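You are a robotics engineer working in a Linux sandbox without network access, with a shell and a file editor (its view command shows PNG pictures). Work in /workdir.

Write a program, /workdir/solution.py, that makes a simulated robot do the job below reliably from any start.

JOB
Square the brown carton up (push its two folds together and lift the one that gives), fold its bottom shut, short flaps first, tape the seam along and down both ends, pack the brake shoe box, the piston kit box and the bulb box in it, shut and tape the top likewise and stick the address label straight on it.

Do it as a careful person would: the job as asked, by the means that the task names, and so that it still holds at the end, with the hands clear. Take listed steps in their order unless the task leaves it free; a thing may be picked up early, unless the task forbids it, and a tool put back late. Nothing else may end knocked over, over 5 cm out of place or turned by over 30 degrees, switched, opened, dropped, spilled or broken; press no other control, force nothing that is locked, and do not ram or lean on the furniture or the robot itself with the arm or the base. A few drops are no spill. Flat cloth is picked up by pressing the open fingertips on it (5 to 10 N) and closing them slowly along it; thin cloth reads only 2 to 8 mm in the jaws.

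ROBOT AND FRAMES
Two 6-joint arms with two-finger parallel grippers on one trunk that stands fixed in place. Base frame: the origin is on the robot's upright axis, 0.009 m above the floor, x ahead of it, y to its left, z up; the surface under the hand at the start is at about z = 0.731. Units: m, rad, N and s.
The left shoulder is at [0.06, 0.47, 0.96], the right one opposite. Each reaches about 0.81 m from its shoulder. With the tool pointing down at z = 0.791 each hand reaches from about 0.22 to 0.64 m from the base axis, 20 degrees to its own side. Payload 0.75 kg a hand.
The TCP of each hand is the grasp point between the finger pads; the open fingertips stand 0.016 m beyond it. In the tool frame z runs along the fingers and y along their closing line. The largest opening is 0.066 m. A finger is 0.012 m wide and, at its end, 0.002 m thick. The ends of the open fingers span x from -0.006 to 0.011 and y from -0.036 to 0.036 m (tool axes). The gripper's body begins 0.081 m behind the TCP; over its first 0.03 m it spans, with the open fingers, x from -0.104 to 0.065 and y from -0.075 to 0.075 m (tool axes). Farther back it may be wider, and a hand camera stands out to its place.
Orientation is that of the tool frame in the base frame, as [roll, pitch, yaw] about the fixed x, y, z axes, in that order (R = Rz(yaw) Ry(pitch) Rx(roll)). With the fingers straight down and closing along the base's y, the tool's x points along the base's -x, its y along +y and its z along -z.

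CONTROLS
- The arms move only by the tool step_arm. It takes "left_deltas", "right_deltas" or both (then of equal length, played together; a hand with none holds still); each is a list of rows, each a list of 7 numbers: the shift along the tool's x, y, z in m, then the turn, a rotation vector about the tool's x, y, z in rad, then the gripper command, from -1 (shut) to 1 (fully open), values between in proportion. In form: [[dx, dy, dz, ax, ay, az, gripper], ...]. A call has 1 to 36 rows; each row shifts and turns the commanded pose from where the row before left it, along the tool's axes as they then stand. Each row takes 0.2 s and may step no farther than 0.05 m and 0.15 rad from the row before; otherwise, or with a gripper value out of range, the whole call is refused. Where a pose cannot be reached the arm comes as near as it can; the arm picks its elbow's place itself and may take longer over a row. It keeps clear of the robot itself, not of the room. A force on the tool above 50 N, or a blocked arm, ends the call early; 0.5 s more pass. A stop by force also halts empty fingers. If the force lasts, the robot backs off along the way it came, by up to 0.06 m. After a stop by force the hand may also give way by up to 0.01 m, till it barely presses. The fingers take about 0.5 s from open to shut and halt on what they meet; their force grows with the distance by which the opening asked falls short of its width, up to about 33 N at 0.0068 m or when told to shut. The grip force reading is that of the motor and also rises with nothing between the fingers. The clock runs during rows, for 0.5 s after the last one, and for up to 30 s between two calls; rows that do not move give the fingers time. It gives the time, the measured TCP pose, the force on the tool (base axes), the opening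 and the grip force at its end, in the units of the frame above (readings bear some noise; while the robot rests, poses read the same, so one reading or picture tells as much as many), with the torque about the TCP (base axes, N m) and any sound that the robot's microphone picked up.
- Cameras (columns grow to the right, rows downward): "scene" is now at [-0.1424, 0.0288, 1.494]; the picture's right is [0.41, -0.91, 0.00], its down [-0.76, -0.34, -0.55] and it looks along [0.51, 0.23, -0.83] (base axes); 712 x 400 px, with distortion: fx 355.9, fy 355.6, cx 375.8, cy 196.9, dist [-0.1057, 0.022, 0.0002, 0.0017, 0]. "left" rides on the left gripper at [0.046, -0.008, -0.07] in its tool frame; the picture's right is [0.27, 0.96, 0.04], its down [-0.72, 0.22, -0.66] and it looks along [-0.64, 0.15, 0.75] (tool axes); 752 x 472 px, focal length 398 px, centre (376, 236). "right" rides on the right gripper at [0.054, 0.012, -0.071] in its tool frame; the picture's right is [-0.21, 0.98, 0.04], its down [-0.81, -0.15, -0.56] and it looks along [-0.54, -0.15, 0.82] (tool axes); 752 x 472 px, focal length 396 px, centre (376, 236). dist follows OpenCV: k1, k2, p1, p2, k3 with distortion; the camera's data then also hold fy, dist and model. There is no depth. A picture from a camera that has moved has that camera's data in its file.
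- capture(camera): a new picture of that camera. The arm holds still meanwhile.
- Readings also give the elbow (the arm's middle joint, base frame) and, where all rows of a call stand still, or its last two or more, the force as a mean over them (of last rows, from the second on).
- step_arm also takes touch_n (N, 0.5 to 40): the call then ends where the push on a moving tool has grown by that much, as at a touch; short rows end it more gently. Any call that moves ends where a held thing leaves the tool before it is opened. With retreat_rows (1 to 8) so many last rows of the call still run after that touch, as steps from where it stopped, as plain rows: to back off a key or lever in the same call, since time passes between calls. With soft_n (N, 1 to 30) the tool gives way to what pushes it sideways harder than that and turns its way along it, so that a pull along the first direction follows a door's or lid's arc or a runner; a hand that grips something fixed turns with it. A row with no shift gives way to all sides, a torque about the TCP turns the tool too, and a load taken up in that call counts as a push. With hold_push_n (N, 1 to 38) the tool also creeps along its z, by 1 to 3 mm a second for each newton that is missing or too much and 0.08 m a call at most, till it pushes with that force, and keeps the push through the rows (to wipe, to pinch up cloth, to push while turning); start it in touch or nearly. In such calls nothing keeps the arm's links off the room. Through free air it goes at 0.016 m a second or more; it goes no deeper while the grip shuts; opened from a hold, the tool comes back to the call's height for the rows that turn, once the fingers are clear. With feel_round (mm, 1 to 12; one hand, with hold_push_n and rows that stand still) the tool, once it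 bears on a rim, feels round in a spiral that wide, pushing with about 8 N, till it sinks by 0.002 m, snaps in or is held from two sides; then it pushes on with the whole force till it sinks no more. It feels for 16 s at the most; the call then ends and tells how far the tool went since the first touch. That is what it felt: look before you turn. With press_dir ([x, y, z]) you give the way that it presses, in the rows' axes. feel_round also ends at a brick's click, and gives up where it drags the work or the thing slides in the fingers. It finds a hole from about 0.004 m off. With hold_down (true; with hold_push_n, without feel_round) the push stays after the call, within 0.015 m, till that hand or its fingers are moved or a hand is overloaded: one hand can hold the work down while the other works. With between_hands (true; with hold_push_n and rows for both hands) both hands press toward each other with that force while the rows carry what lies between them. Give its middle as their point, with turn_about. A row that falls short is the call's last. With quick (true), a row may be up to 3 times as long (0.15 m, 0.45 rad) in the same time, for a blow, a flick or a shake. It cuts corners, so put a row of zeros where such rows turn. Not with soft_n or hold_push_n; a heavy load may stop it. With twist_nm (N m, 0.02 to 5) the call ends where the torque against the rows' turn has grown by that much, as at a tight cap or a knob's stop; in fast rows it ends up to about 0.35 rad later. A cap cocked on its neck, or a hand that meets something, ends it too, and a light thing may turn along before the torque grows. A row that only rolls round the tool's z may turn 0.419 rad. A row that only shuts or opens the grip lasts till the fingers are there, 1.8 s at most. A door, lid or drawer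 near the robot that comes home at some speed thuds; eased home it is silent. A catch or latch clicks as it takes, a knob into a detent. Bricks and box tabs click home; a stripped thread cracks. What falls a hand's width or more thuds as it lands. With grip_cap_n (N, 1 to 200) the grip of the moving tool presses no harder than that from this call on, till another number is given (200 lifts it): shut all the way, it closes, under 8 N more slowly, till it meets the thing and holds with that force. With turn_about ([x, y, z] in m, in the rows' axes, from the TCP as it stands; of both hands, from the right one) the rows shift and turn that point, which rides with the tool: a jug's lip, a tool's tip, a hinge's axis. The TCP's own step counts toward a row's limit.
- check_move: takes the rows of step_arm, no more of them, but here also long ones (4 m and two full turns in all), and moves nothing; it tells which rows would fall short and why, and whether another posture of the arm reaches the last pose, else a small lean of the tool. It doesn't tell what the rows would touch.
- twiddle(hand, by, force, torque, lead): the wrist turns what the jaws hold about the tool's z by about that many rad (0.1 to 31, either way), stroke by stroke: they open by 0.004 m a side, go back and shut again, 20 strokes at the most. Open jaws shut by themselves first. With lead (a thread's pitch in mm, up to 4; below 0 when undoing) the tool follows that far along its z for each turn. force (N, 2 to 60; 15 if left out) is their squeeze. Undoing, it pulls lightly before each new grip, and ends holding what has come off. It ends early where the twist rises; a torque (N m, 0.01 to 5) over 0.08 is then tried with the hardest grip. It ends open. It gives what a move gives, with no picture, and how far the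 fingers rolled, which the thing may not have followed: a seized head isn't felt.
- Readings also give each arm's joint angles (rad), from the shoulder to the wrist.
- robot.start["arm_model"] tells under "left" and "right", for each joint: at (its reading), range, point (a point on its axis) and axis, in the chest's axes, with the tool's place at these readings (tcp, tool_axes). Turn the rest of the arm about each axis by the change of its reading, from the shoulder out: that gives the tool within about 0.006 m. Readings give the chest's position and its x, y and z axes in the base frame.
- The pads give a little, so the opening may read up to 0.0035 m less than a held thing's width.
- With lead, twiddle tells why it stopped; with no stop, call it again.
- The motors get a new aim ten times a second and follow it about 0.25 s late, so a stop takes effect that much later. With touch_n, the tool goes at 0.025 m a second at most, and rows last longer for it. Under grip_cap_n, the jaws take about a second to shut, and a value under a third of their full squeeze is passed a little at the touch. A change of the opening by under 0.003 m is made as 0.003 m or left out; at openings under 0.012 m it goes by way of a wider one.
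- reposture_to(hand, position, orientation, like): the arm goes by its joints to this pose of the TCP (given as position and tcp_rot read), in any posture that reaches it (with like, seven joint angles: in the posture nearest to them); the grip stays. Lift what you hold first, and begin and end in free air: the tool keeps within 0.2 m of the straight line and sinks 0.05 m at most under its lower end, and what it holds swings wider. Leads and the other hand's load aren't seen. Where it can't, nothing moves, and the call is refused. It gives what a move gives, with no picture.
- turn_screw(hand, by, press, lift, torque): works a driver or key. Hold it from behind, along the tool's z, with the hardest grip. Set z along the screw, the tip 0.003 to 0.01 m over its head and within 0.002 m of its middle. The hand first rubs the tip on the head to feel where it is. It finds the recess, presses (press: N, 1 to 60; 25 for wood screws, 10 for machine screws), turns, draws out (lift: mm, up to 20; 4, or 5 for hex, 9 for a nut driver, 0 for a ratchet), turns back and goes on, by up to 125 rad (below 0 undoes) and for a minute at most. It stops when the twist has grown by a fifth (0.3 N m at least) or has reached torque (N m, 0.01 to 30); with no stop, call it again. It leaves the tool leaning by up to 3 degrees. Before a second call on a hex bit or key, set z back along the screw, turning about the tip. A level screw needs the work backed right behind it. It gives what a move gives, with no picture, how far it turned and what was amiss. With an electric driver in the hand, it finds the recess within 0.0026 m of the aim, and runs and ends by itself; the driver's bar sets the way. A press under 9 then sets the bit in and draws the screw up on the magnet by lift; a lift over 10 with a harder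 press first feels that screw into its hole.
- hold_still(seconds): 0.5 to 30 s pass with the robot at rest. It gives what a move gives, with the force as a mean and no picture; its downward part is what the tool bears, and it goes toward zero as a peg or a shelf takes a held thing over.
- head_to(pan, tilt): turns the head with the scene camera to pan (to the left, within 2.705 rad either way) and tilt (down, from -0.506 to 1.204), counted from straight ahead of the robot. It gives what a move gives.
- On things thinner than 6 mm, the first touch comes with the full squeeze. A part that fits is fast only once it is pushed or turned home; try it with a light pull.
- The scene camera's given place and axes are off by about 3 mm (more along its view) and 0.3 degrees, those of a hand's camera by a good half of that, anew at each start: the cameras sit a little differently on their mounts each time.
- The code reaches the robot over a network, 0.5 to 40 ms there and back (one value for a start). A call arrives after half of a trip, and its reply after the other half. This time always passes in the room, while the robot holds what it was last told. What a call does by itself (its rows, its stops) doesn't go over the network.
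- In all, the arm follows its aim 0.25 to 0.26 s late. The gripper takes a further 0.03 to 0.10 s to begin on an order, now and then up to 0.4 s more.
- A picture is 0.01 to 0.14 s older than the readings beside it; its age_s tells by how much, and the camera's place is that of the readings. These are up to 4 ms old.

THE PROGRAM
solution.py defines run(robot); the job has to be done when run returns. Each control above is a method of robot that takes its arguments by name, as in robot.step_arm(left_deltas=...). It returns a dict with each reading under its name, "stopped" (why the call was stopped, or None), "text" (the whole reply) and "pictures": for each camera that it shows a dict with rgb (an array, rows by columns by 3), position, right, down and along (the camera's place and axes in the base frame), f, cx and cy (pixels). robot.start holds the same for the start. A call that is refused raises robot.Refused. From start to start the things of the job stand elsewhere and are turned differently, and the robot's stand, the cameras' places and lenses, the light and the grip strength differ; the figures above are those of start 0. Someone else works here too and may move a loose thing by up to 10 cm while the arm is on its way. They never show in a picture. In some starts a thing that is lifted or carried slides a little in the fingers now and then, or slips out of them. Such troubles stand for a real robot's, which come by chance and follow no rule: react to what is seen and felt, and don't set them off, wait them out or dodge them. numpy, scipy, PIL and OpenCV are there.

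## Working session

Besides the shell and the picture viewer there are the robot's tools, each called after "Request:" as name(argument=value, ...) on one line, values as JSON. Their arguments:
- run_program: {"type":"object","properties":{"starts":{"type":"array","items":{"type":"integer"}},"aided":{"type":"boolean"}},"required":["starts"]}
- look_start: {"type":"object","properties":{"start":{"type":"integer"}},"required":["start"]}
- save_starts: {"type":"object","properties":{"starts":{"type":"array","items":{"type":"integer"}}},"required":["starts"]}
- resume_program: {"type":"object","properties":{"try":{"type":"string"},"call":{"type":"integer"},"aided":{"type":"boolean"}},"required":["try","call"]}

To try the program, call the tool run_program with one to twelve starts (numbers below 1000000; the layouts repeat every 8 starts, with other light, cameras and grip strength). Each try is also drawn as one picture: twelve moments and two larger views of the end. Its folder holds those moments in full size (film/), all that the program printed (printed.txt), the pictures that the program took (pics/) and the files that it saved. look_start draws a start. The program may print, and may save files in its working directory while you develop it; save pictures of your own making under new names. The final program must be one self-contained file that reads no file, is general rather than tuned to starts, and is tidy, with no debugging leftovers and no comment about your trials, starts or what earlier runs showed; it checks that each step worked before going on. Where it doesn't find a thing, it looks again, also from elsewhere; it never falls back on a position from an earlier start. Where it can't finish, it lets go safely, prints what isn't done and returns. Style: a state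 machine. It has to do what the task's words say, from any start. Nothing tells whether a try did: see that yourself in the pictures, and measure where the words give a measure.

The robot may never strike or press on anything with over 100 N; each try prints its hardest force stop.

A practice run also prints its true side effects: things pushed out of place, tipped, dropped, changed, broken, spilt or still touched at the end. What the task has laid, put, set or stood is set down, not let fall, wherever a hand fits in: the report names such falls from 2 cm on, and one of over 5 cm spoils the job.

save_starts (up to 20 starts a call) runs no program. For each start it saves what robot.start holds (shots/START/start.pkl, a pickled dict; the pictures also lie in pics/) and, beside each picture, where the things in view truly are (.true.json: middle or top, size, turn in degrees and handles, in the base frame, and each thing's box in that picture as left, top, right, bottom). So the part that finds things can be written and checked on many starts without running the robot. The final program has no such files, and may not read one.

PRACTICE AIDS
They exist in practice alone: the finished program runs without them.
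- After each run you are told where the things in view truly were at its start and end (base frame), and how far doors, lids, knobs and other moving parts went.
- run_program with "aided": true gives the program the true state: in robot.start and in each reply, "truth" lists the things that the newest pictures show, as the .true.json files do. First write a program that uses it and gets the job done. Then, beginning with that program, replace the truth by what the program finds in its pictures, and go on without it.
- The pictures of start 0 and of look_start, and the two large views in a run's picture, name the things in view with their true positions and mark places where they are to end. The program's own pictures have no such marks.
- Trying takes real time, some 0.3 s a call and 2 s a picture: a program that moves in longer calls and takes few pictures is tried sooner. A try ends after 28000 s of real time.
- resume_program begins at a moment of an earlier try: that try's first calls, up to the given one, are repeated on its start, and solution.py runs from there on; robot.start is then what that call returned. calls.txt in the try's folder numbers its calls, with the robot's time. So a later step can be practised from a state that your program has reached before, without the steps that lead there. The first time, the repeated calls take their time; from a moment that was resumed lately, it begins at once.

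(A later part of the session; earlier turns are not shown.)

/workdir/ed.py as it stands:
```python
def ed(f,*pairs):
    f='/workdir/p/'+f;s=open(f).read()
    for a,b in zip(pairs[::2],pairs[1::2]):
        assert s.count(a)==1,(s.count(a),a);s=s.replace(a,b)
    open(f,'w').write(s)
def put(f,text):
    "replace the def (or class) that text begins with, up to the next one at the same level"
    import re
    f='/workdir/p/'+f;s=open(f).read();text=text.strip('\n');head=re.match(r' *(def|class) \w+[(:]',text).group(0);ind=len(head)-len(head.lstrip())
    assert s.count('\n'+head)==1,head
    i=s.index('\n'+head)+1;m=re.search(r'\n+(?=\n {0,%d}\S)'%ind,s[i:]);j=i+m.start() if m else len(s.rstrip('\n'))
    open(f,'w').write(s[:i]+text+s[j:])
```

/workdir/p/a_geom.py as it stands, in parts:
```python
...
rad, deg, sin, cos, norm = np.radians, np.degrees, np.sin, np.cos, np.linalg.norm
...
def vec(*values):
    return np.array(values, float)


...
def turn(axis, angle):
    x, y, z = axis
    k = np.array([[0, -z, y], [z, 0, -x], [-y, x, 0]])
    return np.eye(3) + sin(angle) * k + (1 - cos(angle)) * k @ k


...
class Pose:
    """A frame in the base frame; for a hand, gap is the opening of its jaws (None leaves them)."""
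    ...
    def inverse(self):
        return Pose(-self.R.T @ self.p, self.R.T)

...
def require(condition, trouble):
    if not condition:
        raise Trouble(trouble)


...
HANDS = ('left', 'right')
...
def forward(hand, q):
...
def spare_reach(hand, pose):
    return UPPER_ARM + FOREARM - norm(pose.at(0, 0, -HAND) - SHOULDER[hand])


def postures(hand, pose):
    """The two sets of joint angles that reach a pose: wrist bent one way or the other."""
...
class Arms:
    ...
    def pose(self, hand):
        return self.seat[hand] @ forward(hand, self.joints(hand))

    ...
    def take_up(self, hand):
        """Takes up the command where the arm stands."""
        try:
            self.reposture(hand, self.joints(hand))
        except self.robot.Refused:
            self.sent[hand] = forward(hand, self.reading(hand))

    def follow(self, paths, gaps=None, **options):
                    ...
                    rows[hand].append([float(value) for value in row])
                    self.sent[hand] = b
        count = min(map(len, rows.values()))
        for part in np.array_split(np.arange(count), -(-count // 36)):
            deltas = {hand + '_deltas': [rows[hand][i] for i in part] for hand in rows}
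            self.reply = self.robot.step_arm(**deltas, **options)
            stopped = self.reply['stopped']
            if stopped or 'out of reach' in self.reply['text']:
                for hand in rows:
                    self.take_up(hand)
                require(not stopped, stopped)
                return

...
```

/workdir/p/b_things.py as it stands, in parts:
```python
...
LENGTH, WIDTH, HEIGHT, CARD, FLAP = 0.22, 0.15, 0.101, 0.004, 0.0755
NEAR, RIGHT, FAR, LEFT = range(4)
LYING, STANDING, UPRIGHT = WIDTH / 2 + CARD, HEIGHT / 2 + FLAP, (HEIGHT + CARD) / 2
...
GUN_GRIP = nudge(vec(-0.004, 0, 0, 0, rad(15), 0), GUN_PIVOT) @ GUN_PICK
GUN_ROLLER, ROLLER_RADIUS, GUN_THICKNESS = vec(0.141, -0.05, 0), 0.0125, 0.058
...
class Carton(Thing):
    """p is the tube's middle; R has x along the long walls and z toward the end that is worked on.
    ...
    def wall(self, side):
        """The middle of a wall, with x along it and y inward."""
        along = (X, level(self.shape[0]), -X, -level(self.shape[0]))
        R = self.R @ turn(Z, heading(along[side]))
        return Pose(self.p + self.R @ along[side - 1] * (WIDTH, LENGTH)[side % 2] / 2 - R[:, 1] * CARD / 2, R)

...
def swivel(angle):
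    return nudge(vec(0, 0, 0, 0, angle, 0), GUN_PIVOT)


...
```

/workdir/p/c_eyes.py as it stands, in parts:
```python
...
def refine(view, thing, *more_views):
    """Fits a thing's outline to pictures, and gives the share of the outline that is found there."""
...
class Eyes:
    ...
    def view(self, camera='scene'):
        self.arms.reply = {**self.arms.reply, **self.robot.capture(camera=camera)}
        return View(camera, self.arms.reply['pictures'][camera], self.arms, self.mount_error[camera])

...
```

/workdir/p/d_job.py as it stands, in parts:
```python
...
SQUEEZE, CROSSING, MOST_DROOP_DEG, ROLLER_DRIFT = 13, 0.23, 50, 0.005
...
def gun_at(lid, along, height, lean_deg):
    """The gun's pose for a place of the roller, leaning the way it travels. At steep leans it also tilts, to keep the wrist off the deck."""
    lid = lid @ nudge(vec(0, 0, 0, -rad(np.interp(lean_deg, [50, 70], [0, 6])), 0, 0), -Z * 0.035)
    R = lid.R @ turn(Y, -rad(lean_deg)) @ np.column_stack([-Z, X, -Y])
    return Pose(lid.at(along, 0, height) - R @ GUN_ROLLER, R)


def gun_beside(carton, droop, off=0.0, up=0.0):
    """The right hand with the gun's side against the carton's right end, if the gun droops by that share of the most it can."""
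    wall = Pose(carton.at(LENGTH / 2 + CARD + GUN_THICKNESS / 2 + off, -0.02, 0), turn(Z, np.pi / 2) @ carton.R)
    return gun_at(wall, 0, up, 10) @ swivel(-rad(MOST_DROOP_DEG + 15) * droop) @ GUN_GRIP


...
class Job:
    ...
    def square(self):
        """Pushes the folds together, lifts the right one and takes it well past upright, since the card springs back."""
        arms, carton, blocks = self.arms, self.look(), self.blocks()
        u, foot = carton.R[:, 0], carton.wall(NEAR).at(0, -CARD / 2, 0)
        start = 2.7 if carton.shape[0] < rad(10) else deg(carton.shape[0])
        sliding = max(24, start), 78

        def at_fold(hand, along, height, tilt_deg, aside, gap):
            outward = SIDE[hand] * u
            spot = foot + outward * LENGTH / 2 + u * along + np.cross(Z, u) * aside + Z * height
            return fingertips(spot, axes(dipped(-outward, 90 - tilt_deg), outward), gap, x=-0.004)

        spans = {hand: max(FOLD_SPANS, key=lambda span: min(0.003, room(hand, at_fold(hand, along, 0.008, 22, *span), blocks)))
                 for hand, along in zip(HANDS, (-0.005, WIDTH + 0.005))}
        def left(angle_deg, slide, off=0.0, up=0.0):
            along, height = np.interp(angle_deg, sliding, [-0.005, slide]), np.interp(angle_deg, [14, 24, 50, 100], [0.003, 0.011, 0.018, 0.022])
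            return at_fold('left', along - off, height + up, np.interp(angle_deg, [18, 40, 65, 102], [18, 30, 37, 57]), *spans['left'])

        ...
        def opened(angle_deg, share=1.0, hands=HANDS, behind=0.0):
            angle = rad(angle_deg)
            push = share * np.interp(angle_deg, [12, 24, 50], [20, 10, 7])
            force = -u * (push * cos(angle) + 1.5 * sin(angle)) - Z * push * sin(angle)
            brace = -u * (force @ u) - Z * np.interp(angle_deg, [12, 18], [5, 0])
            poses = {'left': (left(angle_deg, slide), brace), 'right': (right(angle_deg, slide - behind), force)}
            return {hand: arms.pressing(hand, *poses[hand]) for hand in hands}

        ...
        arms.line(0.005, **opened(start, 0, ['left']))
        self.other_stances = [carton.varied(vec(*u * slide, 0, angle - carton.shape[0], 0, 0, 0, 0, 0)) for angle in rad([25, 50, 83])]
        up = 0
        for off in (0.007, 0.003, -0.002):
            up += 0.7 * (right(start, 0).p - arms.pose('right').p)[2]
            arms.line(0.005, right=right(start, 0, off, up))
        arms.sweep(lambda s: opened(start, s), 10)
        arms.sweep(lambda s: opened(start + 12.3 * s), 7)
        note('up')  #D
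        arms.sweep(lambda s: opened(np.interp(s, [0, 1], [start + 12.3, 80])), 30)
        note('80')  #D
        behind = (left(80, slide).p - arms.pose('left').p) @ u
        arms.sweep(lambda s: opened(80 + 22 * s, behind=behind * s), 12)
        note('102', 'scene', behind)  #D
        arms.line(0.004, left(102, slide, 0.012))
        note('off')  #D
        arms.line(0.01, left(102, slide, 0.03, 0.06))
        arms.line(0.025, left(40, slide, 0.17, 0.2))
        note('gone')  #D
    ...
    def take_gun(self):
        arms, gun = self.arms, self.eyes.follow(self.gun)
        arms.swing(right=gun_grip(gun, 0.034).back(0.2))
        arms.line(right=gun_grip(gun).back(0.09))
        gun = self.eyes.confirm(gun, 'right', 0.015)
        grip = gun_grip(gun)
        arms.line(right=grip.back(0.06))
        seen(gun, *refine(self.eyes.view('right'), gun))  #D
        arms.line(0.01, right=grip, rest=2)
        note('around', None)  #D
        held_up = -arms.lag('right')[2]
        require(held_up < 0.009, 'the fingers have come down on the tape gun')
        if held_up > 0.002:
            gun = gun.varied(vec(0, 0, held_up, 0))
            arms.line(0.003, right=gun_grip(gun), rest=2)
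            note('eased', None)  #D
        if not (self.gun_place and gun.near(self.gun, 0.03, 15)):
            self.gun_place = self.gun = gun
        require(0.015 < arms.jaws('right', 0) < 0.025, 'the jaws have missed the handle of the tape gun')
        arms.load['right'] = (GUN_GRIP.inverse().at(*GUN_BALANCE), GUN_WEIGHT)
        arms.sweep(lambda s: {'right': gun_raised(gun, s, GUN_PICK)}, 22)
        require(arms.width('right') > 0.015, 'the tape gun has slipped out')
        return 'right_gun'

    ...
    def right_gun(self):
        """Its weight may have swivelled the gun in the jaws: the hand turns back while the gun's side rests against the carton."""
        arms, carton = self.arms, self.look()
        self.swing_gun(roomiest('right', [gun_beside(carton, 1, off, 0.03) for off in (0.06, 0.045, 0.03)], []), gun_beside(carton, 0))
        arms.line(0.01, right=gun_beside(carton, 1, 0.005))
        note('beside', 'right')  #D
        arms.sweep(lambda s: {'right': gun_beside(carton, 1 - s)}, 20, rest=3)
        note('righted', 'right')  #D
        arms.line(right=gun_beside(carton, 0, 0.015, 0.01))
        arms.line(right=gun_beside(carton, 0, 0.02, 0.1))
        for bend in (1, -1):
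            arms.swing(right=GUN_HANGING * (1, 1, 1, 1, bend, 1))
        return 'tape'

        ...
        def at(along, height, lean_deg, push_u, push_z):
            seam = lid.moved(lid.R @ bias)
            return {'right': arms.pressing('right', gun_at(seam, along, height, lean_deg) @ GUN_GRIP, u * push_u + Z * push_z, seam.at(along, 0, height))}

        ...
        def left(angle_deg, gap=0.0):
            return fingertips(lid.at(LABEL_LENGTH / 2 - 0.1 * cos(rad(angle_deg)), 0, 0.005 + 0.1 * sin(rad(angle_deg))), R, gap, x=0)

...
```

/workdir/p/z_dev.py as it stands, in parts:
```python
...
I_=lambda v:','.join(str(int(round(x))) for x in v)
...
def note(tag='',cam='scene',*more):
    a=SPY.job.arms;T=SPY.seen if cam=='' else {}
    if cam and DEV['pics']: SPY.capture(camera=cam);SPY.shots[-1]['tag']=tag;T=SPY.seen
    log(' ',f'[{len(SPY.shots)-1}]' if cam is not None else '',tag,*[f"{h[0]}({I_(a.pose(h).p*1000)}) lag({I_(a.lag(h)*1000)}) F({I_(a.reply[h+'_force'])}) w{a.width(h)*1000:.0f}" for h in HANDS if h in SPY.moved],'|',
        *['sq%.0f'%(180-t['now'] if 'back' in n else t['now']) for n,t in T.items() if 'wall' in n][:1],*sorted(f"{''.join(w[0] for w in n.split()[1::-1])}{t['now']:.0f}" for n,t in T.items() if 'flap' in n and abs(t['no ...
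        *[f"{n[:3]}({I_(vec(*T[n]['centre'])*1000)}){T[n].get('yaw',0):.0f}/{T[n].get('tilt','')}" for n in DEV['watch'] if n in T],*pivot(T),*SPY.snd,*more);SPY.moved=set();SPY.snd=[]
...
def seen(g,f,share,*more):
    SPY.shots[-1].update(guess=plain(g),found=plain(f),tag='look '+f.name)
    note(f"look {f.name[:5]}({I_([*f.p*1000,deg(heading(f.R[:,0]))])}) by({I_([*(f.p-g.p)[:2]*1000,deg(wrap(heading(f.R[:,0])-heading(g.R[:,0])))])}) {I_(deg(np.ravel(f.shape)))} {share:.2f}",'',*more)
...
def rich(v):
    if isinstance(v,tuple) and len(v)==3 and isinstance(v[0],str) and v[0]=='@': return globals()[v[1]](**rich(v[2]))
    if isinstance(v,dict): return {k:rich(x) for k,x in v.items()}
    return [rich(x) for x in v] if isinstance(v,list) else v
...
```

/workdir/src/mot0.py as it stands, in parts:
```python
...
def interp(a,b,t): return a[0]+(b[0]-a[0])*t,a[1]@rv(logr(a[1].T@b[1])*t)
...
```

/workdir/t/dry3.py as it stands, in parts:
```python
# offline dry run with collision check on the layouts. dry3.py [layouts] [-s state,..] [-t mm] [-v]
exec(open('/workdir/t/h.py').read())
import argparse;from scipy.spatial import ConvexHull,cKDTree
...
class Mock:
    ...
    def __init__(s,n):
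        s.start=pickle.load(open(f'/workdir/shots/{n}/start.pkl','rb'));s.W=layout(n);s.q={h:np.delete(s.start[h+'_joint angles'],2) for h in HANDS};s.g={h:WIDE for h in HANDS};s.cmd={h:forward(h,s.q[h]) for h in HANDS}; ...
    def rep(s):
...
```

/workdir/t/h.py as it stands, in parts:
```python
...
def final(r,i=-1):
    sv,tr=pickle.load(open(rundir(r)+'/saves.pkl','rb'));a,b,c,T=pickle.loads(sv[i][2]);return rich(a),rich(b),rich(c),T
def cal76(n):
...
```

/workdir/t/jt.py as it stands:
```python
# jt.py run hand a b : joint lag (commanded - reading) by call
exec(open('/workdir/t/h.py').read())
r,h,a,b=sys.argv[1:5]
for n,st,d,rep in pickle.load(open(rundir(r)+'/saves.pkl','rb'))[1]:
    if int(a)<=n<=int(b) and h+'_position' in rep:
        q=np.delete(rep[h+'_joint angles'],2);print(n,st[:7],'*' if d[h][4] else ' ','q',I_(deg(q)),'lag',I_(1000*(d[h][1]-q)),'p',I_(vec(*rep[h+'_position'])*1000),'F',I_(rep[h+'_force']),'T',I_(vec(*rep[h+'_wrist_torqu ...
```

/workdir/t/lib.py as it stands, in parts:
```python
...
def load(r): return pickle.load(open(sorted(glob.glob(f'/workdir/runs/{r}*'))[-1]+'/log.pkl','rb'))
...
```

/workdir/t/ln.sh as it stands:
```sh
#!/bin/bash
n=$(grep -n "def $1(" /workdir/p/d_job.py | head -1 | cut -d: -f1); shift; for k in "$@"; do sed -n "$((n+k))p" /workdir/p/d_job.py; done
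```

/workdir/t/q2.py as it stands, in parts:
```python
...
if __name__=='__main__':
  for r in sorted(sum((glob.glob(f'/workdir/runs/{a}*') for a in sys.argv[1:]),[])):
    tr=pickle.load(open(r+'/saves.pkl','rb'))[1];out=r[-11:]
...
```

```bash
cd /workdir; ./LS 115 | grep -v hardest | cut -c1-200; ./LG 115_start39 1 7 200; grep -h "aside\|laid" runs/115_*/log.txt | tr -d '\n' | sed 's/  aside / /g'; echo; grep -h "look tape" runs/115_*/log.txt | cut -c1-70 | sed 's/.*by/by/; s/ [lr](.*//; s/ |.*//' | tr '\n' ' '
```

```text
115_start32: == 39 done call 537 t=1085
115_start35: == 39 done call 545 t=1102
115_start37: == 20 recover call 235 t=485
65:  STOP 176 stopped in row 4 (right hand): the force on the tool passed its limit at 50 N (the readings are from after the stop); the commanded pose is now the measured one
66:  [42] TROUBLE stopped in row 4 (right hand): the force on the tool passed its limit at 50 N (the readings are from after the stop); the commanded pose is now the measured one r(536,-213,1195) lag(
73:  [44] TROUBLE the long flaps have not come down on the short ones |
80:  [46] TROUBLE the long flaps have not come down on the short ones |
87:  [48] TROUBLE the long flaps have not come down on the short ones |
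115_start38: == 41 done call 549 t=1117
115_start39: == 11 recover call 144 t=274
19:  [24] TROUBLE the carton has sprung back |
34:  [28] TROUBLE the carton has sprung back |
49:  [32] TROUBLE the carton has sprung back |
57:  STOP 142 stopped in row 10 (right hand): the force on the tool passed its limit at 50 N (the readings are from after the stop); the commanded pose is now the measured one
58:  [35] TROUBLE stopped in row 10 (right hand): the force on the tool passed its limit at 50 N (the readings are from after the stop); the commanded pose is now the measured one |
115_start41: == 41 done call 566 t=1147
109:  STOP 292 stopped in row 6 (left hand): the held thing left the tool; the commanded pose is now the measured one
110:  [67] TROUBLE stopped in row 6 (left hand): the held thing left the tool; the commanded pose is now the measured one |
== 1 square
  [22] look carto(431,-176,739,-104) by(0,0,0) 2,2,0,0,1,2 0.98 | sq2
{'left': (0, 0.053), 'right': (-0.01, 0.036)} 0.06999999999999999
  [23] look carto(431,-176,739,-104) by(0,0,0) 2,2,0,0,1,2 0.98 l(479,18,831) lag(0,-1,-2) w53 r(373,-366,828) lag(1,0,-1) w36 | sq2 confirm
  [23] up l(448,-17,758) lag(0,1,-1) w53 r(375,-339,789) lag(2,0,2) w36 |
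  [23] 80 l(457,-55,762) lag(1,0,1) w53 r(385,-308,896) lag(0,0,-1) w36 |
  [23] 102 l(463,-48,759) lag(0,-1,1) w53 r(399,-258,894) lag(0,0,1) w36 | -0.006107988823350783
  [23] off l(465,-37,758) lag(1,-1,2) w53 |
  [23] gone l(515,164,957) lag(0,0,3) w53 |
  [23] 136 r(420,-184,853) lag(1,0,0) w36 |
  [24] look carto(412,-216,739,-99) by(-19,-40,5) 2,3,0,0,3,2 0.97 | sq2
  [24] TROUBLE the carton has sprung back |
== 2 recover
== 3 check_square
  [25] look carto(413,-216,739,-99) by(0,0,0) 2,3,0,0,4,2 0.97 | sq2
== 4 square
  [26] look carto(413,-216,739,-99) by(0,0,0) 2,3,0,0,4,2 0.97 | sq2
{'left': (0, 0.053), 'right': (-0.018, 0.02)} 0.06
  [27] look carto(412,-216,739,-99) by(0,0,0) 2,4,0,0,8,2 0.95 l(443,-19,830) lag(-1,0,-1) w53 r(367,-409,828) lag(-2,0,-1) w20 | sq2 confirm
  [27] up l(415,-49,760) lag(0,1,-2) w53 r(366,-382,788) lag(-1,1,1) w20 |
  [27] 80 l(430,-82,764) lag(0,0,0) w53 r(373,-340,897) lag(0,0,-1) w20 |
  [27] 102 l(432,-77,759) lag(2,0,1) w53 r(382,-287,896) lag(-1,0,-1) w20 | -0.004100873260888486
  [27] off l(435,-64,758) lag(1,-1,2) w53 |
  [27] gone l(466,134,959) lag(0,-2,1) w53 |
  [27] 136 r(396,-212,854) lag(0,1,0) w20 |
  [28] look carto(400,-245,738,-95) by(-12,-29,4) 2,4,-1,1,8,2 0.96 | sq2
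  [28] TROUBLE the carton has sprung back |
== 5 recover
== 6 check_square
  [29] look carto(400,-245,738,-95) by(0,0,0) 2,3,-1,1,9,2 0.97 | sq2
== 7 square
  [30] look carto(400,-245,738,-95) by(0,0,0) 2,4,-1,1,7,2 0.96 | sq2
{'left': (0, 0.053), 'right': (-0.018, 0.02)} 0.06
  [31] look carto(400,-245,738,-95) by(0,0,0) 2,3,-1,1,9,2 0.94 l(417,-47,829) lag(0,0,0) w53 r(366,-442,827) lag(-1,1,0) w20 | sq2 confirm
  [31] up l(393,-73,762) lag(-1,1,-3) w53 r(363,-412,787) lag(0,0,1) w20 |
  [31] 80 l(409,-110,764) lag(0,0,-1) w53 r(368,-371,896) lag(0,-1,0) w20 |
  [31] 102 l(411,-105,759) lag(1,0,1) w53 r(374,-317,896) lag(-1,0,0) w20 | -0.0035239773464378205
  [31] off l(412,-93,758) lag(2,0,2) w53 |
  [31] gone l(431,108,957) lag(-1,-2,2) w53 |
  [31] 136 r(383,-240,854) lag(0,-1,0) w20 |
  [32] look carto(397,-271,738,-91) by(-3,-26,4) 1,4,-2,1,9,2 0.96 | sq2
  [32] TROUBLE the carton has sprung back |
 2 0.22 5 0.11 -2 0.19 -3 0.18 -4 0.18 -1 0.19 -2 0.2 3 0.09 -4 0.2 -2 0.2 -2 0.2 -1 0.21  laid -4,1,0 0.3809283535583155 1.0 5 0.27 3 0.2 -1 0.26 -2 0.18 -5 0.18 0 0.19 3 0.28 -2 0.27 0 0.19 -2 0.17 -2 0.17 0 0.19  laid -2,0,0 -0.1650414366499339 1.0 1 0.38 7 0.38 0 0.24 -3 0.26 0 0.28 0 0.29 3 0.38 3 0.38 4 0.31 -2 0.29 -1 0.3 -1 0.31  laid -5,0,0 -0.1362106332262451 1.0 6 0.27 6 0.27 1 0.27 -1 0.26 -2 0.27 0 0.26 5 0.28 5 0.31 0 0.2 -2 0.17 0 0.21 -1 0.22  laid -2,-1,0 0.28288567889040467 1.0
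by(-60,42,-69) 0 0.91 by(0,0,0) 0 0.97 by(-2,3,0) 0 0.78 by(0,0,0) 0 0.76 by(-4,-4,0) 0 0.97 by(1,0,0) 0 0.78 by(-2,0,-1) 0 0.62 by(52,32,-6) 0 0.85 by(0,0,0) 0 0.67 by(-5,0,1) 0 1.00 by(1,-1,0) 0 0.97 by(-2,-3,0) 0 0.94 by(0,-2,0) 0 0.87 by(1,-1,0) 0 0.66 by(21,48,27) 0 0.97 by(0,0,0) 0 0.95 by(0,-2,0) 0 0.85 by(0,0,0) 0 0.87 by(-50,48,-29) 0 0.82 by(0,0,0) 0 0.82 by(-2,2,0) 0 0.77 by(0,0,0) 0 0.66 by(-6,-1,-2) 0 0.82 by(0,-2,0) 0 0.65 by(3,2,1) 0 0.49 by(-50,27,-112) 0 0.93 by(67,15,40) 0 0.99 by(0,0,0) 0 0.88 by(-4,-2,0) 0 1.00 by(0,-1,0) 0 1.00 by(-3,-4,-3) 0 0.97 by(2,-1,0) 0 1.00 by(0,0,0) 0 0.99 
```

```bash
cd /workdir && ./LG 115_start37 8 14 230 | grep -v hardest; grep -n -B8 -A14 "TROUBLE" runs/115_start41/log.txt | cut -c1-190 | sed -E 's/ F\([^)]*\)//g'
```

```text
== 8 hold_flaps
  [37] look carto(418,-101,872,-51) by(0,2,0) 89,48,87,38,87,2 0.79 l(336,50,1045) lag(1,-1,0) w30 r(381,-122,1047) lag(1,-2,0) w0 | sq90 bb39 bf44 bl86 br86 bro(358,-150,873)-52/90
  [37] shut l(414,-42,944) lag(-3,1,-11) w0 r(413,-142,939) lag(-3,-3,-13) w0 | 0,2,1 0,-1,1
  [38] look carto(416,-101,872,-48) by(-2,0,3) 89,90,90,92,90,2 0.96 | sq89 bb90 bf90 bl90 bro(359,-152,873)-48/90
  [38] open l(395,-57,950) lag(-7,-2,-10) w52 | 1,7,1
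  [38] pressed l(391,-61,945) lag(-10,1,-29) w52 | 1,7,2
== 9 take_gun
  [39] look tape (482,-430,775,27) by(0,0,0) 0 0.95 | sq90 bb90 bf90 bl90 tb-2 tf3 bro(355,-154,873)-50/90
  [40] look tape (482,-431,775,27) by(0,-2,0) 0 0.85 r(426,-478,856) lag(-1,0,-4) w34 | sq90 bb90 bf90 bl90 tb-2 tf3 bro(355,-154,873)-50/90 confirm
  [41] look tape (482,-431,775,27) by(0,0,0) 0 0.87 r(427,-478,825) lag(-1,-1,-3) w34 | sq90 bb90 bf90 bl90 tb-2 tf3 bro(355,-154,873)-50/90
   around r(426,-479,763) lag(0,0,-2) w34 |
== 10 right_gun
  [42] look carto(414,-103,872,-49) by(-3,-2,-1) 89,87,91,94,90,4 0.93 r(492,-444,1073) lag(0,-1,2) w19 | sq90 bb90 bf90 bl90 tb-2 tf3 bro(355,-154,873)-50/90 droop60
  [42] beside r(484,-221,1079) lag(0,2,-1) w19 |
  [42] righted r(480,-220,1094) lag(-1,1,2) w19 |
  STOP 176 stopped in row 4 (right hand): the force on the tool passed its limit at 50 N (the readings are from after the stop); the commanded pose is now the measured one
  [42] TROUBLE stopped in row 4 (right hand): the force on the tool passed its limit at 50 N (the readings are from after the stop); the commanded pose is now the measured one r(536,-213,1195) lag(1,0,0) w19 |
== 11 recover
== 12 check_place
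  [43] look carto(412,-97,872,-49) by(-2,5,0) 89,51,89,50,88,4 0.95 l(328,359,1131) lag(2,-9,-11) w66 | sq90 bb53 bf53 bl87 br87 bro(354,-148,873)-50/90
== 13 hold_flaps
  [44] look carto(412,-98,872,-49) by(0,0,0) 89,52,90,50,88,4 0.95 | sq90 bb53 bf53 bl87 br87 bro(354,-148,873)-50/90
  [44] shut l(409,-41,970) lag(-5,2,-37) w0 r(410,-139,940) lag(-5,-3,-13) w0 | 3,3,27 1,1,1
  [44] TROUBLE the long flaps have not come down on the short ones |
== 14 recover
102-  [64] look pisto(384,293,747,-79) by(0,0,0) 57 0.96 | sq90 bro(412,-36,801)-89/90
103-  [65] look bulb (452,300,747,-92) by(1,0,0) 56 0.96 | sq90 bro(412,-36,801)-89/90
104-room 0.007919029576672369 (1, 0, 0.044, 0.012, 70)
105-  [66] look brake(299,316,747,-71) by(-2,2,0) 55 0.90 l(279,376,876) lag(0,-1,0) w43 | sq90 bro(412,-36,801)-89/90 confirm
106-  [67] look brake(300,314,747,-71) by(1,-2,0) 55 0.83 l(298,322,824) lag(0,0,-1) w66 | sq90 bro(412,-36,801)-89/90 confirm
107-   around l(300,311,790) lag(1,-1,0) w66 |
108-  [67] grip l(302,310,791) lag(-1,0,0) w52 |
109-  STOP 292 stopped in row 6 (left hand): the held thing left the tool; the commanded pose is now the measured one
110:  [67] TROUBLE stopped in row 6 (left hand): the held thing left the tool; the commanded pose is now the measured one l(299,317,831) lag(0,-1,1) w14 |
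111-== 18 recover call 293 t=598
112-== 19 pick_box call 302 t=616
113-  [68] look carto(337,-42,800,-90) by(0,0,0) 90,0,1,4,1,90 0.96 l(330,349,1121) lag(0,1,-1) w66 r(333,-350,1112) lag(-3,0,8) w43 | sq90 bro(412,-36,801)-89/90
114-  [69] look brake(299,318,747,-70) by(0,2,1) 56 0.94 | sq90 bro(412,-36,801)-89/90
115-  [70] look pisto(384,293,747,-79) by(0,0,0) 57 0.96 | sq90 bro(412,-36,801)-89/90
116-  [71] look bulb (452,300,747,-92) by(0,0,0) 56 0.96 | sq90 bro(412,-36,801)-89/90
117-room 0.008963107648599198 (1, 0, 0.044, 0.012, 70)
118-  [72] look brake(297,320,747,-70) by(-2,2,0) 55 0.90 l(278,379,876) lag(-1,0,0) w66 | sq90 bro(412,-36,801)-89/90 confirm
119-  [73] look brake(298,318,747,-70) by(1,-2,0) 55 0.83 l(296,326,824) lag(-1,-1,-1) w66 | sq90 bro(412,-36,801)-89/90 confirm
120-   around l(299,315,790) lag(0,-1,0) w66 |
121-  [73] grip l(300,314,790) lag(-1,1,1) w52 |
122-  [73] lifted l(295,325,856) lag(1,-1,3) w52 |
123-== 20 place_box call 313 t=630
124-  [74] look carto(337,-42,800,-90) by(0,0,0) 90,0,1,4,1,90 0.96 | sq90 bro(412,-36,801)-89/90
```

```bash
cd /workdir && export OPENBLAS_NUM_THREADS=1 && cat > t/sq.py <<'E'
exec(open('/workdir/t/h.py').read())
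for r in sorted(sum((glob.glob(f'/workdir/runs/{a}*') for a in sys.argv[1:]),[])):
    sv,tr=pickle.load(open(r+'/saves.pkl','rb'))
    for k,s in enumerate(sv):
        if s[0]!='square': continue
        J,A,_,T=pickle.loads(s[2]);J,A=rich(J),rich(A);c=J['carton'];u=c.R[:,0];foot=c.wall(NEAR).at(0,-CARD/2,0);F=Pose(foot,np.column_stack([u,np.cross(Z,u),Z]));out={h:[] for h in HANDS}
        for n,st,cm,rep in [t for t in tr if t[0]>s[1]][1:9]:
            for h in HANDS:
                P=A['seat'][h]@forward(h,np.delete(rep[h+'_joint angles'],2)+A['offset'][h]);p=(F.inverse()@P).at(-0.004,0,0.016)
                tips=[(F.inverse()@P).at(-0.004,y,0.016)[2] for y in (-.027,.027)]
                if cm[h][4]: out[h].append(I_((p-X*(-LENGTH/2 if h=='left' else LENGTH/2+WIDTH))*1000)+(f"F{I_((rep[h+'_force']@F.R)[::2])}" if h=='left' else ''))
        print(r[-11:].replace('_start',' '),'L',*out['left'],'R',*out['right'][-4:-1])
E
python3 t/sq.py 107 113 115
```

```text
107 25 L -4,-2,5F1,7 -4,-1,5F1,11 -4,-3,5F-25,1 -3,-3,5F-6,-1 60,-1,19F0,3 R -6,0,9 -7,-1,10 -12,2,41
107 27 L -6,0,6F-8,10 -5,0,6F-5,14 -5,1,6F-27,1 -4,1,7F-17,-3 108,0,17F-3,1 R -8,0,10 -6,0,9 -10,1,40
107 29 L -4,18,5F0,6 -4,18,5F2,13 -3,20,7F-16,-2 -2,18,7F-19,-5 56,19,15F-3,0 R -7,1,10 -7,2,11 -10,-1,41
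107 30 L -3,-1,5F-11,7 -4,-1,5F5,15 -4,0,5F-22,-1 -3,0,8F-20,-4 54,1,17F-4,0 R -6,-11,12 -6,-11,11 -9,-14,38
113 30 L -4,0,5F-9,7 -5,0,5F5,15 -3,1,6F-13,-2 -2,0,5F-18,-5 R -6,-9,12 -7,-10,12 -10,-12,40
113 30 L -4,-1,6F0,11 -5,-1,6F-7,12 -2,2,12F-26,1 -2,1,11F-8,-3 63,-4,21F3,-4 R -7,16,10 -6,17,11 -10,17,41
113 30 L -251,-211,411F-1,-8 R 59,-43,415 59,-43,415 59,-43,415
113 30 L -4,17,83F-6,2 0,25,21F-5,14 -1,25,19F4,18 42,4,27F-2,1 R 0,-2,11 -4,-2,10 -8,-3,10
113 31 L -4,0,5F-2,4 -4,1,4F8,13 -4,0,8F-28,-1 -2,-1,5F-11,-2 69,-2,17F-2,1 R -6,-10,10 -7,-10,10 -10,-11,41
113 32 L -6,-1,7F-11,10 -6,-1,7F1,14 -3,1,10F-23,0 -2,1,9F-11,-4 57,1,15F-3,1 R -8,19,11 -6,20,11 -9,19,39
113 34 L -6,-2,6F-10,9 -6,-1,6F0,14 -4,-1,7F-28,-1 -3,-2,8F-24,-2 56,1,17F-4,3 R -7,19,10 -7,20,11 -9,19,40
113 35 L -4,-1,5F-6,9 -4,0,6F-1,14 -4,1,6F-25,0 -3,0,7F-21,-3 109,-1,17F-1,2 R -7,1,10 -6,2,11 -10,1,40
113 36 L -5,-1,5F-5,10 -5,-1,5F1,13 -5,0,5F-30,2 -4,0,5F-18,-3 80,2,20F-1,1 R -7,18,10 -8,19,10 -11,19,42
115 32 L -6,-1,5F-10,8 -7,-1,4F3,15 -4,1,7F-18,-1 -3,0,8F-19,-5 88,-1,15F1,0 R -7,20,11 -7,18,11 -10,17,39
115 35 L -3,-1,5F-4,5 -3,-1,5F2,14 -4,0,6F-28,-1 -3,-1,6F-18,-4 108,-1,18F-2,2 R -6,3,11 -7,2,11 -10,2,40
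115 37 L -5,15,3F-4,5 -4,16,4F3,9 -4,17,6F-19,-2 -3,16,7F-21,-4 57,15,13F-8,2 R -6,2,10 -7,3,11 -10,1,39
115 38 L -5,2,6F-13,8 -5,1,6F5,13 -4,1,6F-13,1 -2,3,13F-12,-2 58,2,23F-1,-1 R -7,-9,11 -7,-9,11 -9,-9,41
115 39 L -4,0,4F-10,4 -4,0,4F-4,7 -2,1,7F-20,-3 37,-23,12F4,-6 76,-5,22F3,1 R -7,-9,12 -6,-9,12 -23,-15,44
115 39 L -4,1,5F-9,6 -3,1,5F4,12 -1,0,8F-29,0 30,-23,15F2,-5 64,-3,23F3,-2 R -5,-17,11 -6,-16,11 -24,-21,44
115 39 L -4,-2,5F-16,6 -4,-1,5F2,14 -2,-2,7F-14,-2 24,-22,16F6,-4 64,-3,24F10,-5 R -6,-15,12 -6,-15,12 -26,-23,42
115 39 L -8,-4,7F3,-3 R
115 41 L -4,-1,6F-1,11 -4,-1,6F-3,15 -4,-2,5F-27,2 -4,-2,5F-17,-2 60,1,20F1,3 R -7,-1,10 -8,0,9 -11,0,41
```

```bash
cd /workdir && export OPENBLAS_NUM_THREADS=1 && python3 t/jt.py 115_start37 right 173 177 | cut -c1-200; python3 t/jt.py 115_start37 left 193 199 | cut -c1-200; ls runs/115_start37/film | tail -4; python3 -c "
import cv2,glob,numpy as np
f=sorted(glob.glob('/workdir/runs/115_start37/film/*'));im=cv2.imread('/workdir/runs/115_start37/film.png');print(im.shape);h=im.shape[0];cv2.imwrite('/workdir/t/a.png',im[int(h*.55):])"
```

```text
173 right_g * q 13,50,54,96,122,-104 lag 6,-10,-10,21,7,5 p 472,-206,1080 F 1,-1,-1 T -33,5,-23 w18.7 g33
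174 right_g * q 12,51,48,98,123,-99 lag -3,-9,-25,21,5,-2 p 482,-215,1092 F -20,-3,-5 T -16,13,-23 w18.7 g33
175 right_g * q 11,52,29,108,118,-79 lag -2,-6,-29,26,-10,10 p 488,-216,1182 F -14,-2,-6 T -12,9,17 w18.7 g33
176 right_g * q 10,49,36,105,104,-82 lag -93,-768,498,-321,-1626,-292 p 532,-195,1181 F -18,-4,-7 T -7,14,-15 w18.7 g33
177 right_g   q 10,49,36,105,104,-82 lag 0,-38,-8,18,-4,-5 p 531,-195,1181 F 8,1,-4 T 2,6,24 w18.7 g32
193 recover * q 22,-15,92,2,97,21 lag 59,18,-9,-44,22,52 p 329,354,1132 F 8,-3,5 T -6,-5,-1 w51.9 g0
194 recover * q 22,-15,92,2,98,21 lag 59,18,-9,-44,20,52 p 329,354,1132 F 5,-1,2 T -8,-20,0 w65.9 g0
197 hold_fl * q 47,23,61,16,62,-3 lag 20,48,-13,-18,4,19 p 419,10,1078 F -6,8,-3 T 21,11,-4 w0.0 g26
198 hold_fl * q 49,31,58,15,57,-3 lag 13,38,3,-22,-6,23 p 429,-25,1029 F -9,12,-3 T 13,15,-8 w0.0 g26
199 hold_fl * q 50,31,59,15,56,-2 lag 16,39,19,-15,-8,21 p 421,-32,1020 F 4,-3,5 T 26,5,-7 w0.0 g26
08_358s.png
09_410s.png
10_442s.png
11_485s.png
(1000, 1280, 3)
```

View /workdir/t/a.png

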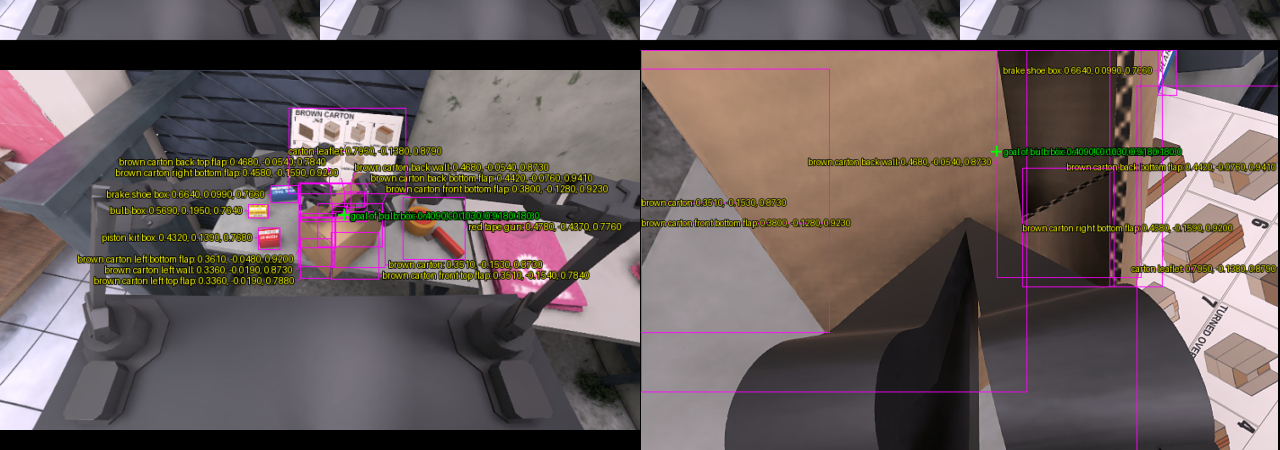

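```bash
cd /workdir && export OPENBLAS_NUM_THREADS=1 && cat > /tmp/e.py <<'E'
exec(open('/workdir/t/h.py').read())
def info(P):
    s=spare_reach('right',P)
    if s<=0: return f'[{s*1000:.0f}]'
    q=postures('right',P)[0];return f'[{s*1000:.0f} {deg(q[4]):.0f}]'
for w,lean,tw in ((-.02,10,0),(-.045,10,0),(-.02,10,-5),(-.035,10,-5),(-.035,10,-8)):
  print(w,lean,tw)
  for x,y,yaw,z in ((.416,-.101,-48,.747+STANDING),(.41,-.12,-58,.735+STANDING),(.418,-.13,-59,.735+UPRIGHT),(.418,-.10,-54,.745+UPRIGHT)):
    carton=Carton(vec(x,y,z),turn(Z,rad(yaw)),rad([90]*6))
    def right(droop, off=0.0, up=0.0):
        wall = Pose(carton.at(LENGTH / 2 + CARD + GUN_THICKNESS / 2 + off, w, 0), turn(Z, np.pi / 2+rad(tw)) @ carton.R)
        return gun_at(wall, 0, up, lean) @ swivel(-rad(MOST_DROOP_DEG + 15) * droop) @ GUN_GRIP
    print('  ',x,y,yaw,*[info(right(*k)) for k in ((1,.055,.03),(.5,),(0,),(0,.02,.1))])
E
python3 /tmp/e.py; python3 t/jt.py 115_start37 left 200 202 | cut -c1-200;  grep -n "== 8" runs/115_start37/log.txt; python3 t/jt.py 115_start37 left 145 152 | cut -c1-200
```

```text
-0.02 10 0
   0.416 -0.101 -48 [-10] [22 117] [28 124] [-5]
   0.41 -0.12 -58 [49 104] [83 107] [89 120] [58 120]
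   0.418 -0.13 -59 [82 94] [102 103] [93 121] [75 122]
   0.418 -0.1 -54 [50 99] [70 106] [62 121] [43 122]
-0.045 10 0
   0.416 -0.101 -48 [9 118] [42 117] [49 126] [15 123]
   0.41 -0.12 -58 [68 103] [104 107] [112 122] [79 122]
   0.418 -0.13 -59 [102 93] [124 102] [115 122] [97 124]
   0.418 -0.1 -54 [70 97] [92 105] [85 123] [64 124]
-0.02 10 -5
   0.416 -0.101 -48 [-1] [35 112] [41 120] [8 116]
   0.41 -0.12 -58 [58 100] [97 102] [104 117] [71 116]
   0.418 -0.13 -59 [91 90] [116 98] [107 117] [89 118]
   0.418 -0.1 -54 [59 95] [84 101] [77 118] [57 118]
-0.035 10 -5
   0.416 -0.101 -48 [10 115] [47 112] [54 122] [20 119]
   0.41 -0.12 -58 [69 99] [110 102] [117 117] [84 117]
   0.418 -0.13 -59 [103 89] [129 98] [121 118] [102 119]
   0.418 -0.1 -54 [71 94] [97 101] [90 118] [70 119]
-0.035 10 -8
   0.416 -0.101 -48 [15 111] [55 109] [62 120] [28 117]
   0.41 -0.12 -58 [74 97] [118 99] [126 115] [92 115]
   0.418 -0.13 -59 [109 87] [137 95] [130 116] [110 117]
   0.418 -0.1 -54 [77 91] [105 98] [99 116] [78 117]
200 hold_fl * q 53,33,65,14,49,-1 lag 8,43,14,-18,2,17 p 406,-46,975 F 1,-2,6 T 11,17,-5 w0.0 g25
201 hold_fl   q 53,33,65,14,49,-1 lag 8,43,14,-18,2,17 p 406,-46,974 F 1,-2,5 T 10,21,-5 w0.0 g25
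202 recover   q 53,33,65,14,49,-1 lag 8,43,14,-16,2,17 p 406,-46,974 F 1,-3,4 T 11,20,0 w0.0 g26
50:== 8 hold_flaps call 140 t=287
145 hold_fl   q 61,10,101,48,10,-65 lag 1,-23,-10,-1,-1,4 p 310,-38,1044 F -2,1,-2 T -11,-6,15 w0.0 g26
146 hold_fl * q 48,29,57,15,65,-3 lag -2,-8,-11,4,1,1 p 426,0,1043 F -11,11,-5 T -19,-9,5 w0.0 g26
147 hold_fl * q 49,36,55,15,60,-3 lag 4,-7,-12,1,-11,1 p 433,-29,993 F -10,12,-2 T 21,11,-3 w0.0 g26
148 hold_fl * q 50,36,57,15,58,-2 lag 6,-7,2,3,-5,1 p 426,-35,985 F 2,-3,5 T 21,10,-12 w0.0 g26
149 hold_fl * q 52,37,63,14,50,-2 lag 2,9,3,-3,3,1 p 410,-48,948 F 4,-4,11 T 22,13,-3 w0.0 g25
150 hold_fl   q 52,37,63,14,50,-2 lag 2,9,3,-4,4,1 p 410,-48,948 F 3,-4,10 T 20,15,-5 w0.0 g27
152 hold_fl * q 56,37,62,10,51,6 lag 12,3,-1,6,-4,6 p 392,-63,955 F -6,14,4 T -3,-23,5 w51.9 g1
```

```bash
cd /workdir && export OPENBLAS_NUM_THREADS=1 && cat > /tmp/e.py <<'E'
from ed import *
ed('a_geom.py',"""                for hand in rows:
                    self.take_up(hand)""","""                for hand in HANDS if stopped else rows:
                    self.take_up(hand)""")
ed('d_job.py',"GUN_THICKNESS / 2 + off, -0.02, 0), turn(Z, np.pi / 2) @ carton.R)","GUN_THICKNESS / 2 + off, -0.04, 0), turn(Z, rad(84)) @ carton.R)",
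"for off in (0.06, 0.045, 0.03)], []), gun_beside","for off in (0.06, 0.045, 0.035)], [], 0.02), gun_beside",
"np.interp(angle_deg, [14, 24, 50, 100], [0.003, 0.011, 0.018, 0.022])","np.interp(angle_deg, [18, 28, 50, 100], [0.003, 0.01, 0.017, 0.022])",
"Z * np.interp(angle_deg, [12, 18], [5, 0])","Z * np.interp(angle_deg, [15, 26], [5 + 10 * share, 0])",
"sliding = max(24, start), 78","sliding = max(28, start), 78",
"""        note('up')  #D
""","""        note('up')  #D
        require((arms.pose('left').p - left(start, 0).p) @ u < 0.012, 'the left fingers have slipped over the fold')
""",
"""        seen(gun, *refine(self.eyes.view('right'), gun))  #D
""","")
E
python3 - < /tmp/e.py; python3 t/dry3.py 0145 -s right_gun,tape -t 3| cut -c1-200; ./mk2 -t 3 -q -stop true_up
```

```text
L0 t=969 views 18 (409,-115,-62) (380,-53,-86) (300,-60,-80) (418,-130,-61)
  tape^: r.GUN-l.cam 3@59
L1 t=986 views 20 (416,-105,-59) (380,-53,-86) (333,-40,-90) (418,-100,-57)
L4 t=986 views 16 (416,-105,-59) (380,-80,-86) (300,-60,-90) (418,-120,-59)
L5 t=1010 views 18 (416,-105,-59) (380,-80,-86) (367,-40,-90) (418,-110,-57)
```

Request:
run_program(starts=[39,30], aided=true)

```text
start 39: the program ran to its end; ended at 302 s after 154 calls; force stops 0; side effects: none; picture: runs/116_start39/film.png
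truly, at the start (base frame, m): brown carton middle [0.45, -0.101, 0.735], turned -104.0 degrees; brake shoe box middle [0.383, 0.111, 0.753], turned -89.0 degrees; brown carton inside top [0.406, -0.091, 0.812], turned -104.0 degrees; piston kit box middle [0.535, 0.115, 0.755], turned 61.0 degrees; bulb box middle [0.459, 0.134, 0.751], turned 67.0 degrees; address label middle [0.654, 0.095, 0.808], turned -104.0 degrees; brown carton left bottom flap middle [0.376, -0.047, 0.742], turned to 0.0 degrees (shut 90.0, open 0.0); brown carton back bottom flap middle [0.327, -0.225, 0.744], turned to 0.0 degrees (shut 90.0, open 0.0); brown carton left wall middle [0.458, -0.067, 0.742], turned to 2.0 degrees (shut 90.0, open 0.0); brown carton back wall middle [0.413, -0.247, 0.744], turned to 178.0 degrees (shut 90.0, open 0.0); brown carton front bottom flap middle [0.363, -0.08, 0.735], turned to 0.0 degrees (shut 90.0, open 0.0); label feeder middle [0.679, 0.088, 0.771], turned -104.0 degrees; brown carton left top flap middle [0.54, -0.088, 0.742], turned to 0.0 degrees (shut 90.0, open 0.0); brown carton back top flap middle [0.499, -0.269, 0.744], turned to 0.0 degrees (shut 90.0, open 0.0); brown carton front top flap middle [0.536, -0.123, 0.735], turned to 0.0 degrees (shut 90.0, open 0.0)
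truly, at the end (base frame, m): brown carton middle [0.334, -0.131, 0.86], turned -61.0 degrees; brake shoe box middle [0.383, 0.111, 0.753], turned -89.0 degrees; brown carton inside top [0.401, -0.093, 0.904], turned -61.0 degrees; piston kit box middle [0.572, 0.167, 0.755], turned 68.0 degrees; bulb box middle [0.459, 0.134, 0.751], turned 67.0 degrees; address label middle [0.627, 0.154, 0.77], turned 146.0 degrees; brown carton right bottom flap middle [0.461, -0.206, 0.945], turned to -0.0 degrees (shut 90.0, open 0.0); brown carton front bottom flap middle [0.334, -0.131, 0.948], turned to 0.1 degrees (shut 90.0, open 0.0); brown carton right wall middle [0.462, -0.206, 0.86], turned to 77.4 degrees (shut 90.0, open 0.0); brown carton back bottom flap middle [0.481, -0.086, 0.948], turned to 0.0 degrees (shut 90.0, open 0.0); brown carton left bottom flap middle [0.354, -0.01, 0.945], turned to 0.0 degrees (shut 90.0, open 0.0); brown carton right top flap middle [0.461, -0.206, 0.775], turned to 0.1 degrees (shut 90.0, open 0.0); brown carton back wall middle [0.481, -0.086, 0.86], turned to 102.6 degrees (shut 90.0, open 0.0); red tape gun middle [0.412, -0.506, 0.762], turned -120.0 degrees; brown carton front top flap middle [0.334, -0.131, 0.771], turned to -0.0 degrees (shut 90.0, open 0.0); brown carton left wall middle [0.354, -0.01, 0.86], turned to 77.4 degrees (shut 90.0, open 0.0)
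truly, parts that move: brown carton left bottom flap turns from 90 (shut) to 0 (open) degrees: 0 at the start, 0 to 0 on the way, 0 at the end; brown carton back bottom flap turns from 90 (shut) to 0 (open) degrees: 0 at the start, 0 to 0 on the way, 0 at the end; brown carton left wall turns from 90 (shut) to 0 (open) degrees: 2 at the start, 2 to 134.4 on the way, 77.4 at the end; brown carton back wall turns from 90 (shut) to 0 (open) degrees: 178 at the start, 45.6 to 178 on the way, 102.6 at the end; brown carton front bottom flap turns from 90 (shut) to 0 (open) degrees: 0 at the start, 0 to 0.1 on the way, 0.1 at the end; brown carton left top flap turns from 90 (shut) to 0 (open) degrees: 0 at the start, 0 to 0 on the way, 0 at the end; brown carton back top flap turns from 90 (shut) to 0 (open) degrees: 0 at the start, 0 to 1.5 on the way, 1.5 at the end; brown carton front top flap turns from 90 (shut) to 0 (open) degrees: 0 at the start, 0 to 0.9 on the way, -0 at the end
square: the left fingers have slipped over the fold
square: the left fingers have slipped over the fold
square: the carton has sprung back

start 30: the program ran to its end; ended at 162 s after 84 calls; force stops 0; side effects: none; picture: runs/116_start30/film.png
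truly, at the start (base frame, m): brown carton middle [0.451, -0.105, 0.737], turned -105.0 degrees; brake shoe box middle [0.476, 0.147, 0.758], turned 62.0 degrees; brown carton inside top [0.408, -0.094, 0.814], turned -105.0 degrees; piston kit box middle [0.391, 0.169, 0.759], turned 65.0 degrees; bulb box middle [0.555, 0.093, 0.756], turned -115.0 degrees; address label middle [0.657, 0.089, 0.81], turned -105.0 degrees; brown carton back bottom flap middle [0.327, -0.227, 0.746], turned to 0.0 degrees (shut 90.0, open 0.0); brown carton back wall middle [0.413, -0.25, 0.746], turned to 178.0 degrees (shut 90.0, open 0.0); brown carton front bottom flap middle [0.365, -0.082, 0.737], turned to 0.0 degrees (shut 90.0, open 0.0); brown carton left bottom flap middle [0.378, -0.049, 0.744], turned to 0.0 degrees (shut 90.0, open 0.0); brown carton left wall middle [0.46, -0.071, 0.744], turned to 2.0 degrees (shut 90.0, open 0.0); brown carton back top flap middle [0.499, -0.272, 0.746], turned to 0.0 degrees (shut 90.0, open 0.0); brown carton front top flap middle [0.537, -0.127, 0.737], turned to 0.0 degrees (shut 90.0, open 0.0); brown carton left top flap middle [0.542, -0.092, 0.744], turned to 0.0 degrees (shut 90.0, open 0.0); carton leaflet middle [0.716, -0.252, 0.868], turned -105.0 degrees; red tape gun middle [0.411, -0.478, 0.764], turned -29.0 degrees
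truly, at the end (base frame, m): brown carton middle [0.327, -0.129, 0.862], turned -60.0 degrees; brake shoe box middle [0.476, 0.15, 0.758], turned 62.0 degrees; brown carton inside top [0.394, -0.091, 0.906], turned -60.0 degrees; piston kit box middle [0.391, 0.169, 0.759], turned 65.0 degrees; bulb box middle [0.555, 0.093, 0.756], turned -115.0 degrees; address label middle [0.657, 0.089, 0.81], turned -105.0 degrees; brown carton right bottom flap middle [0.456, -0.205, 0.947], turned to 0.0 degrees (shut 90.0, open 0.0); brown carton front bottom flap middle [0.327, -0.129, 0.951], turned to 0.3 degrees (shut 90.0, open 0.0); brown carton right wall middle [0.456, -0.205, 0.862], turned to 75.6 degrees (shut 90.0, open 0.0); brown carton back bottom flap middle [0.475, -0.087, 0.951], turned to 0.0 degrees (shut 90.0, open 0.0); brown carton left bottom flap middle [0.346, -0.011, 0.947], turned to 0.0 degrees (shut 90.0, open 0.0); brown carton right top flap middle [0.456, -0.205, 0.777], turned to 0.0 degrees (shut 90.0, open 0.0); brown carton back wall middle [0.475, -0.087, 0.862], turned to 104.4 degrees (shut 90.0, open 0.0); red tape gun middle [0.411, -0.478, 0.764], turned -29.0 degrees; brown carton front top flap middle [0.327, -0.129, 0.773], turned to -0.8 degrees (shut 90.0, open 0.0); brown carton left wall middle [0.346, -0.011, 0.862], turned to 75.6 degrees (shut 90.0, open 0.0)
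truly, parts that move: brown carton back bottom flap turns from 90 (shut) to 0 (open) degrees: 0 at the start, 0 to 0 on the way, 0 at the end; brown carton back wall turns from 90 (shut) to 0 (open) degrees: 178 at the start, 45 to 178 on the way, 104.4 at the end; brown carton front bottom flap turns from 90 (shut) to 0 (open) degrees: 0 at the start, 0 to 0.3 on the way, 0.3 at the end; brown carton left bottom flap turns from 90 (shut) to 0 (open) degrees: 0 at the start, 0 to 0 on the way, 0 at the end; brown carton left wall turns from 90 (shut) to 0 (open) degrees: 2 at the start, 2 to 135 on the way, 75.6 at the end; brown carton back top flap turns from 90 (shut) to 0 (open) degrees: 0 at the start, 0 to 1.4 on the way, 1.4 at the end; brown carton front top flap turns from 90 (shut) to 0 (open) degrees: 0 at the start, -0.8 to 0.6 on the way, -0.8 at the end; brown carton left top flap turns from 90 (shut) to 0 (open) degrees: 0 at the start, 0 to 0 on the way, 0 at the end
```

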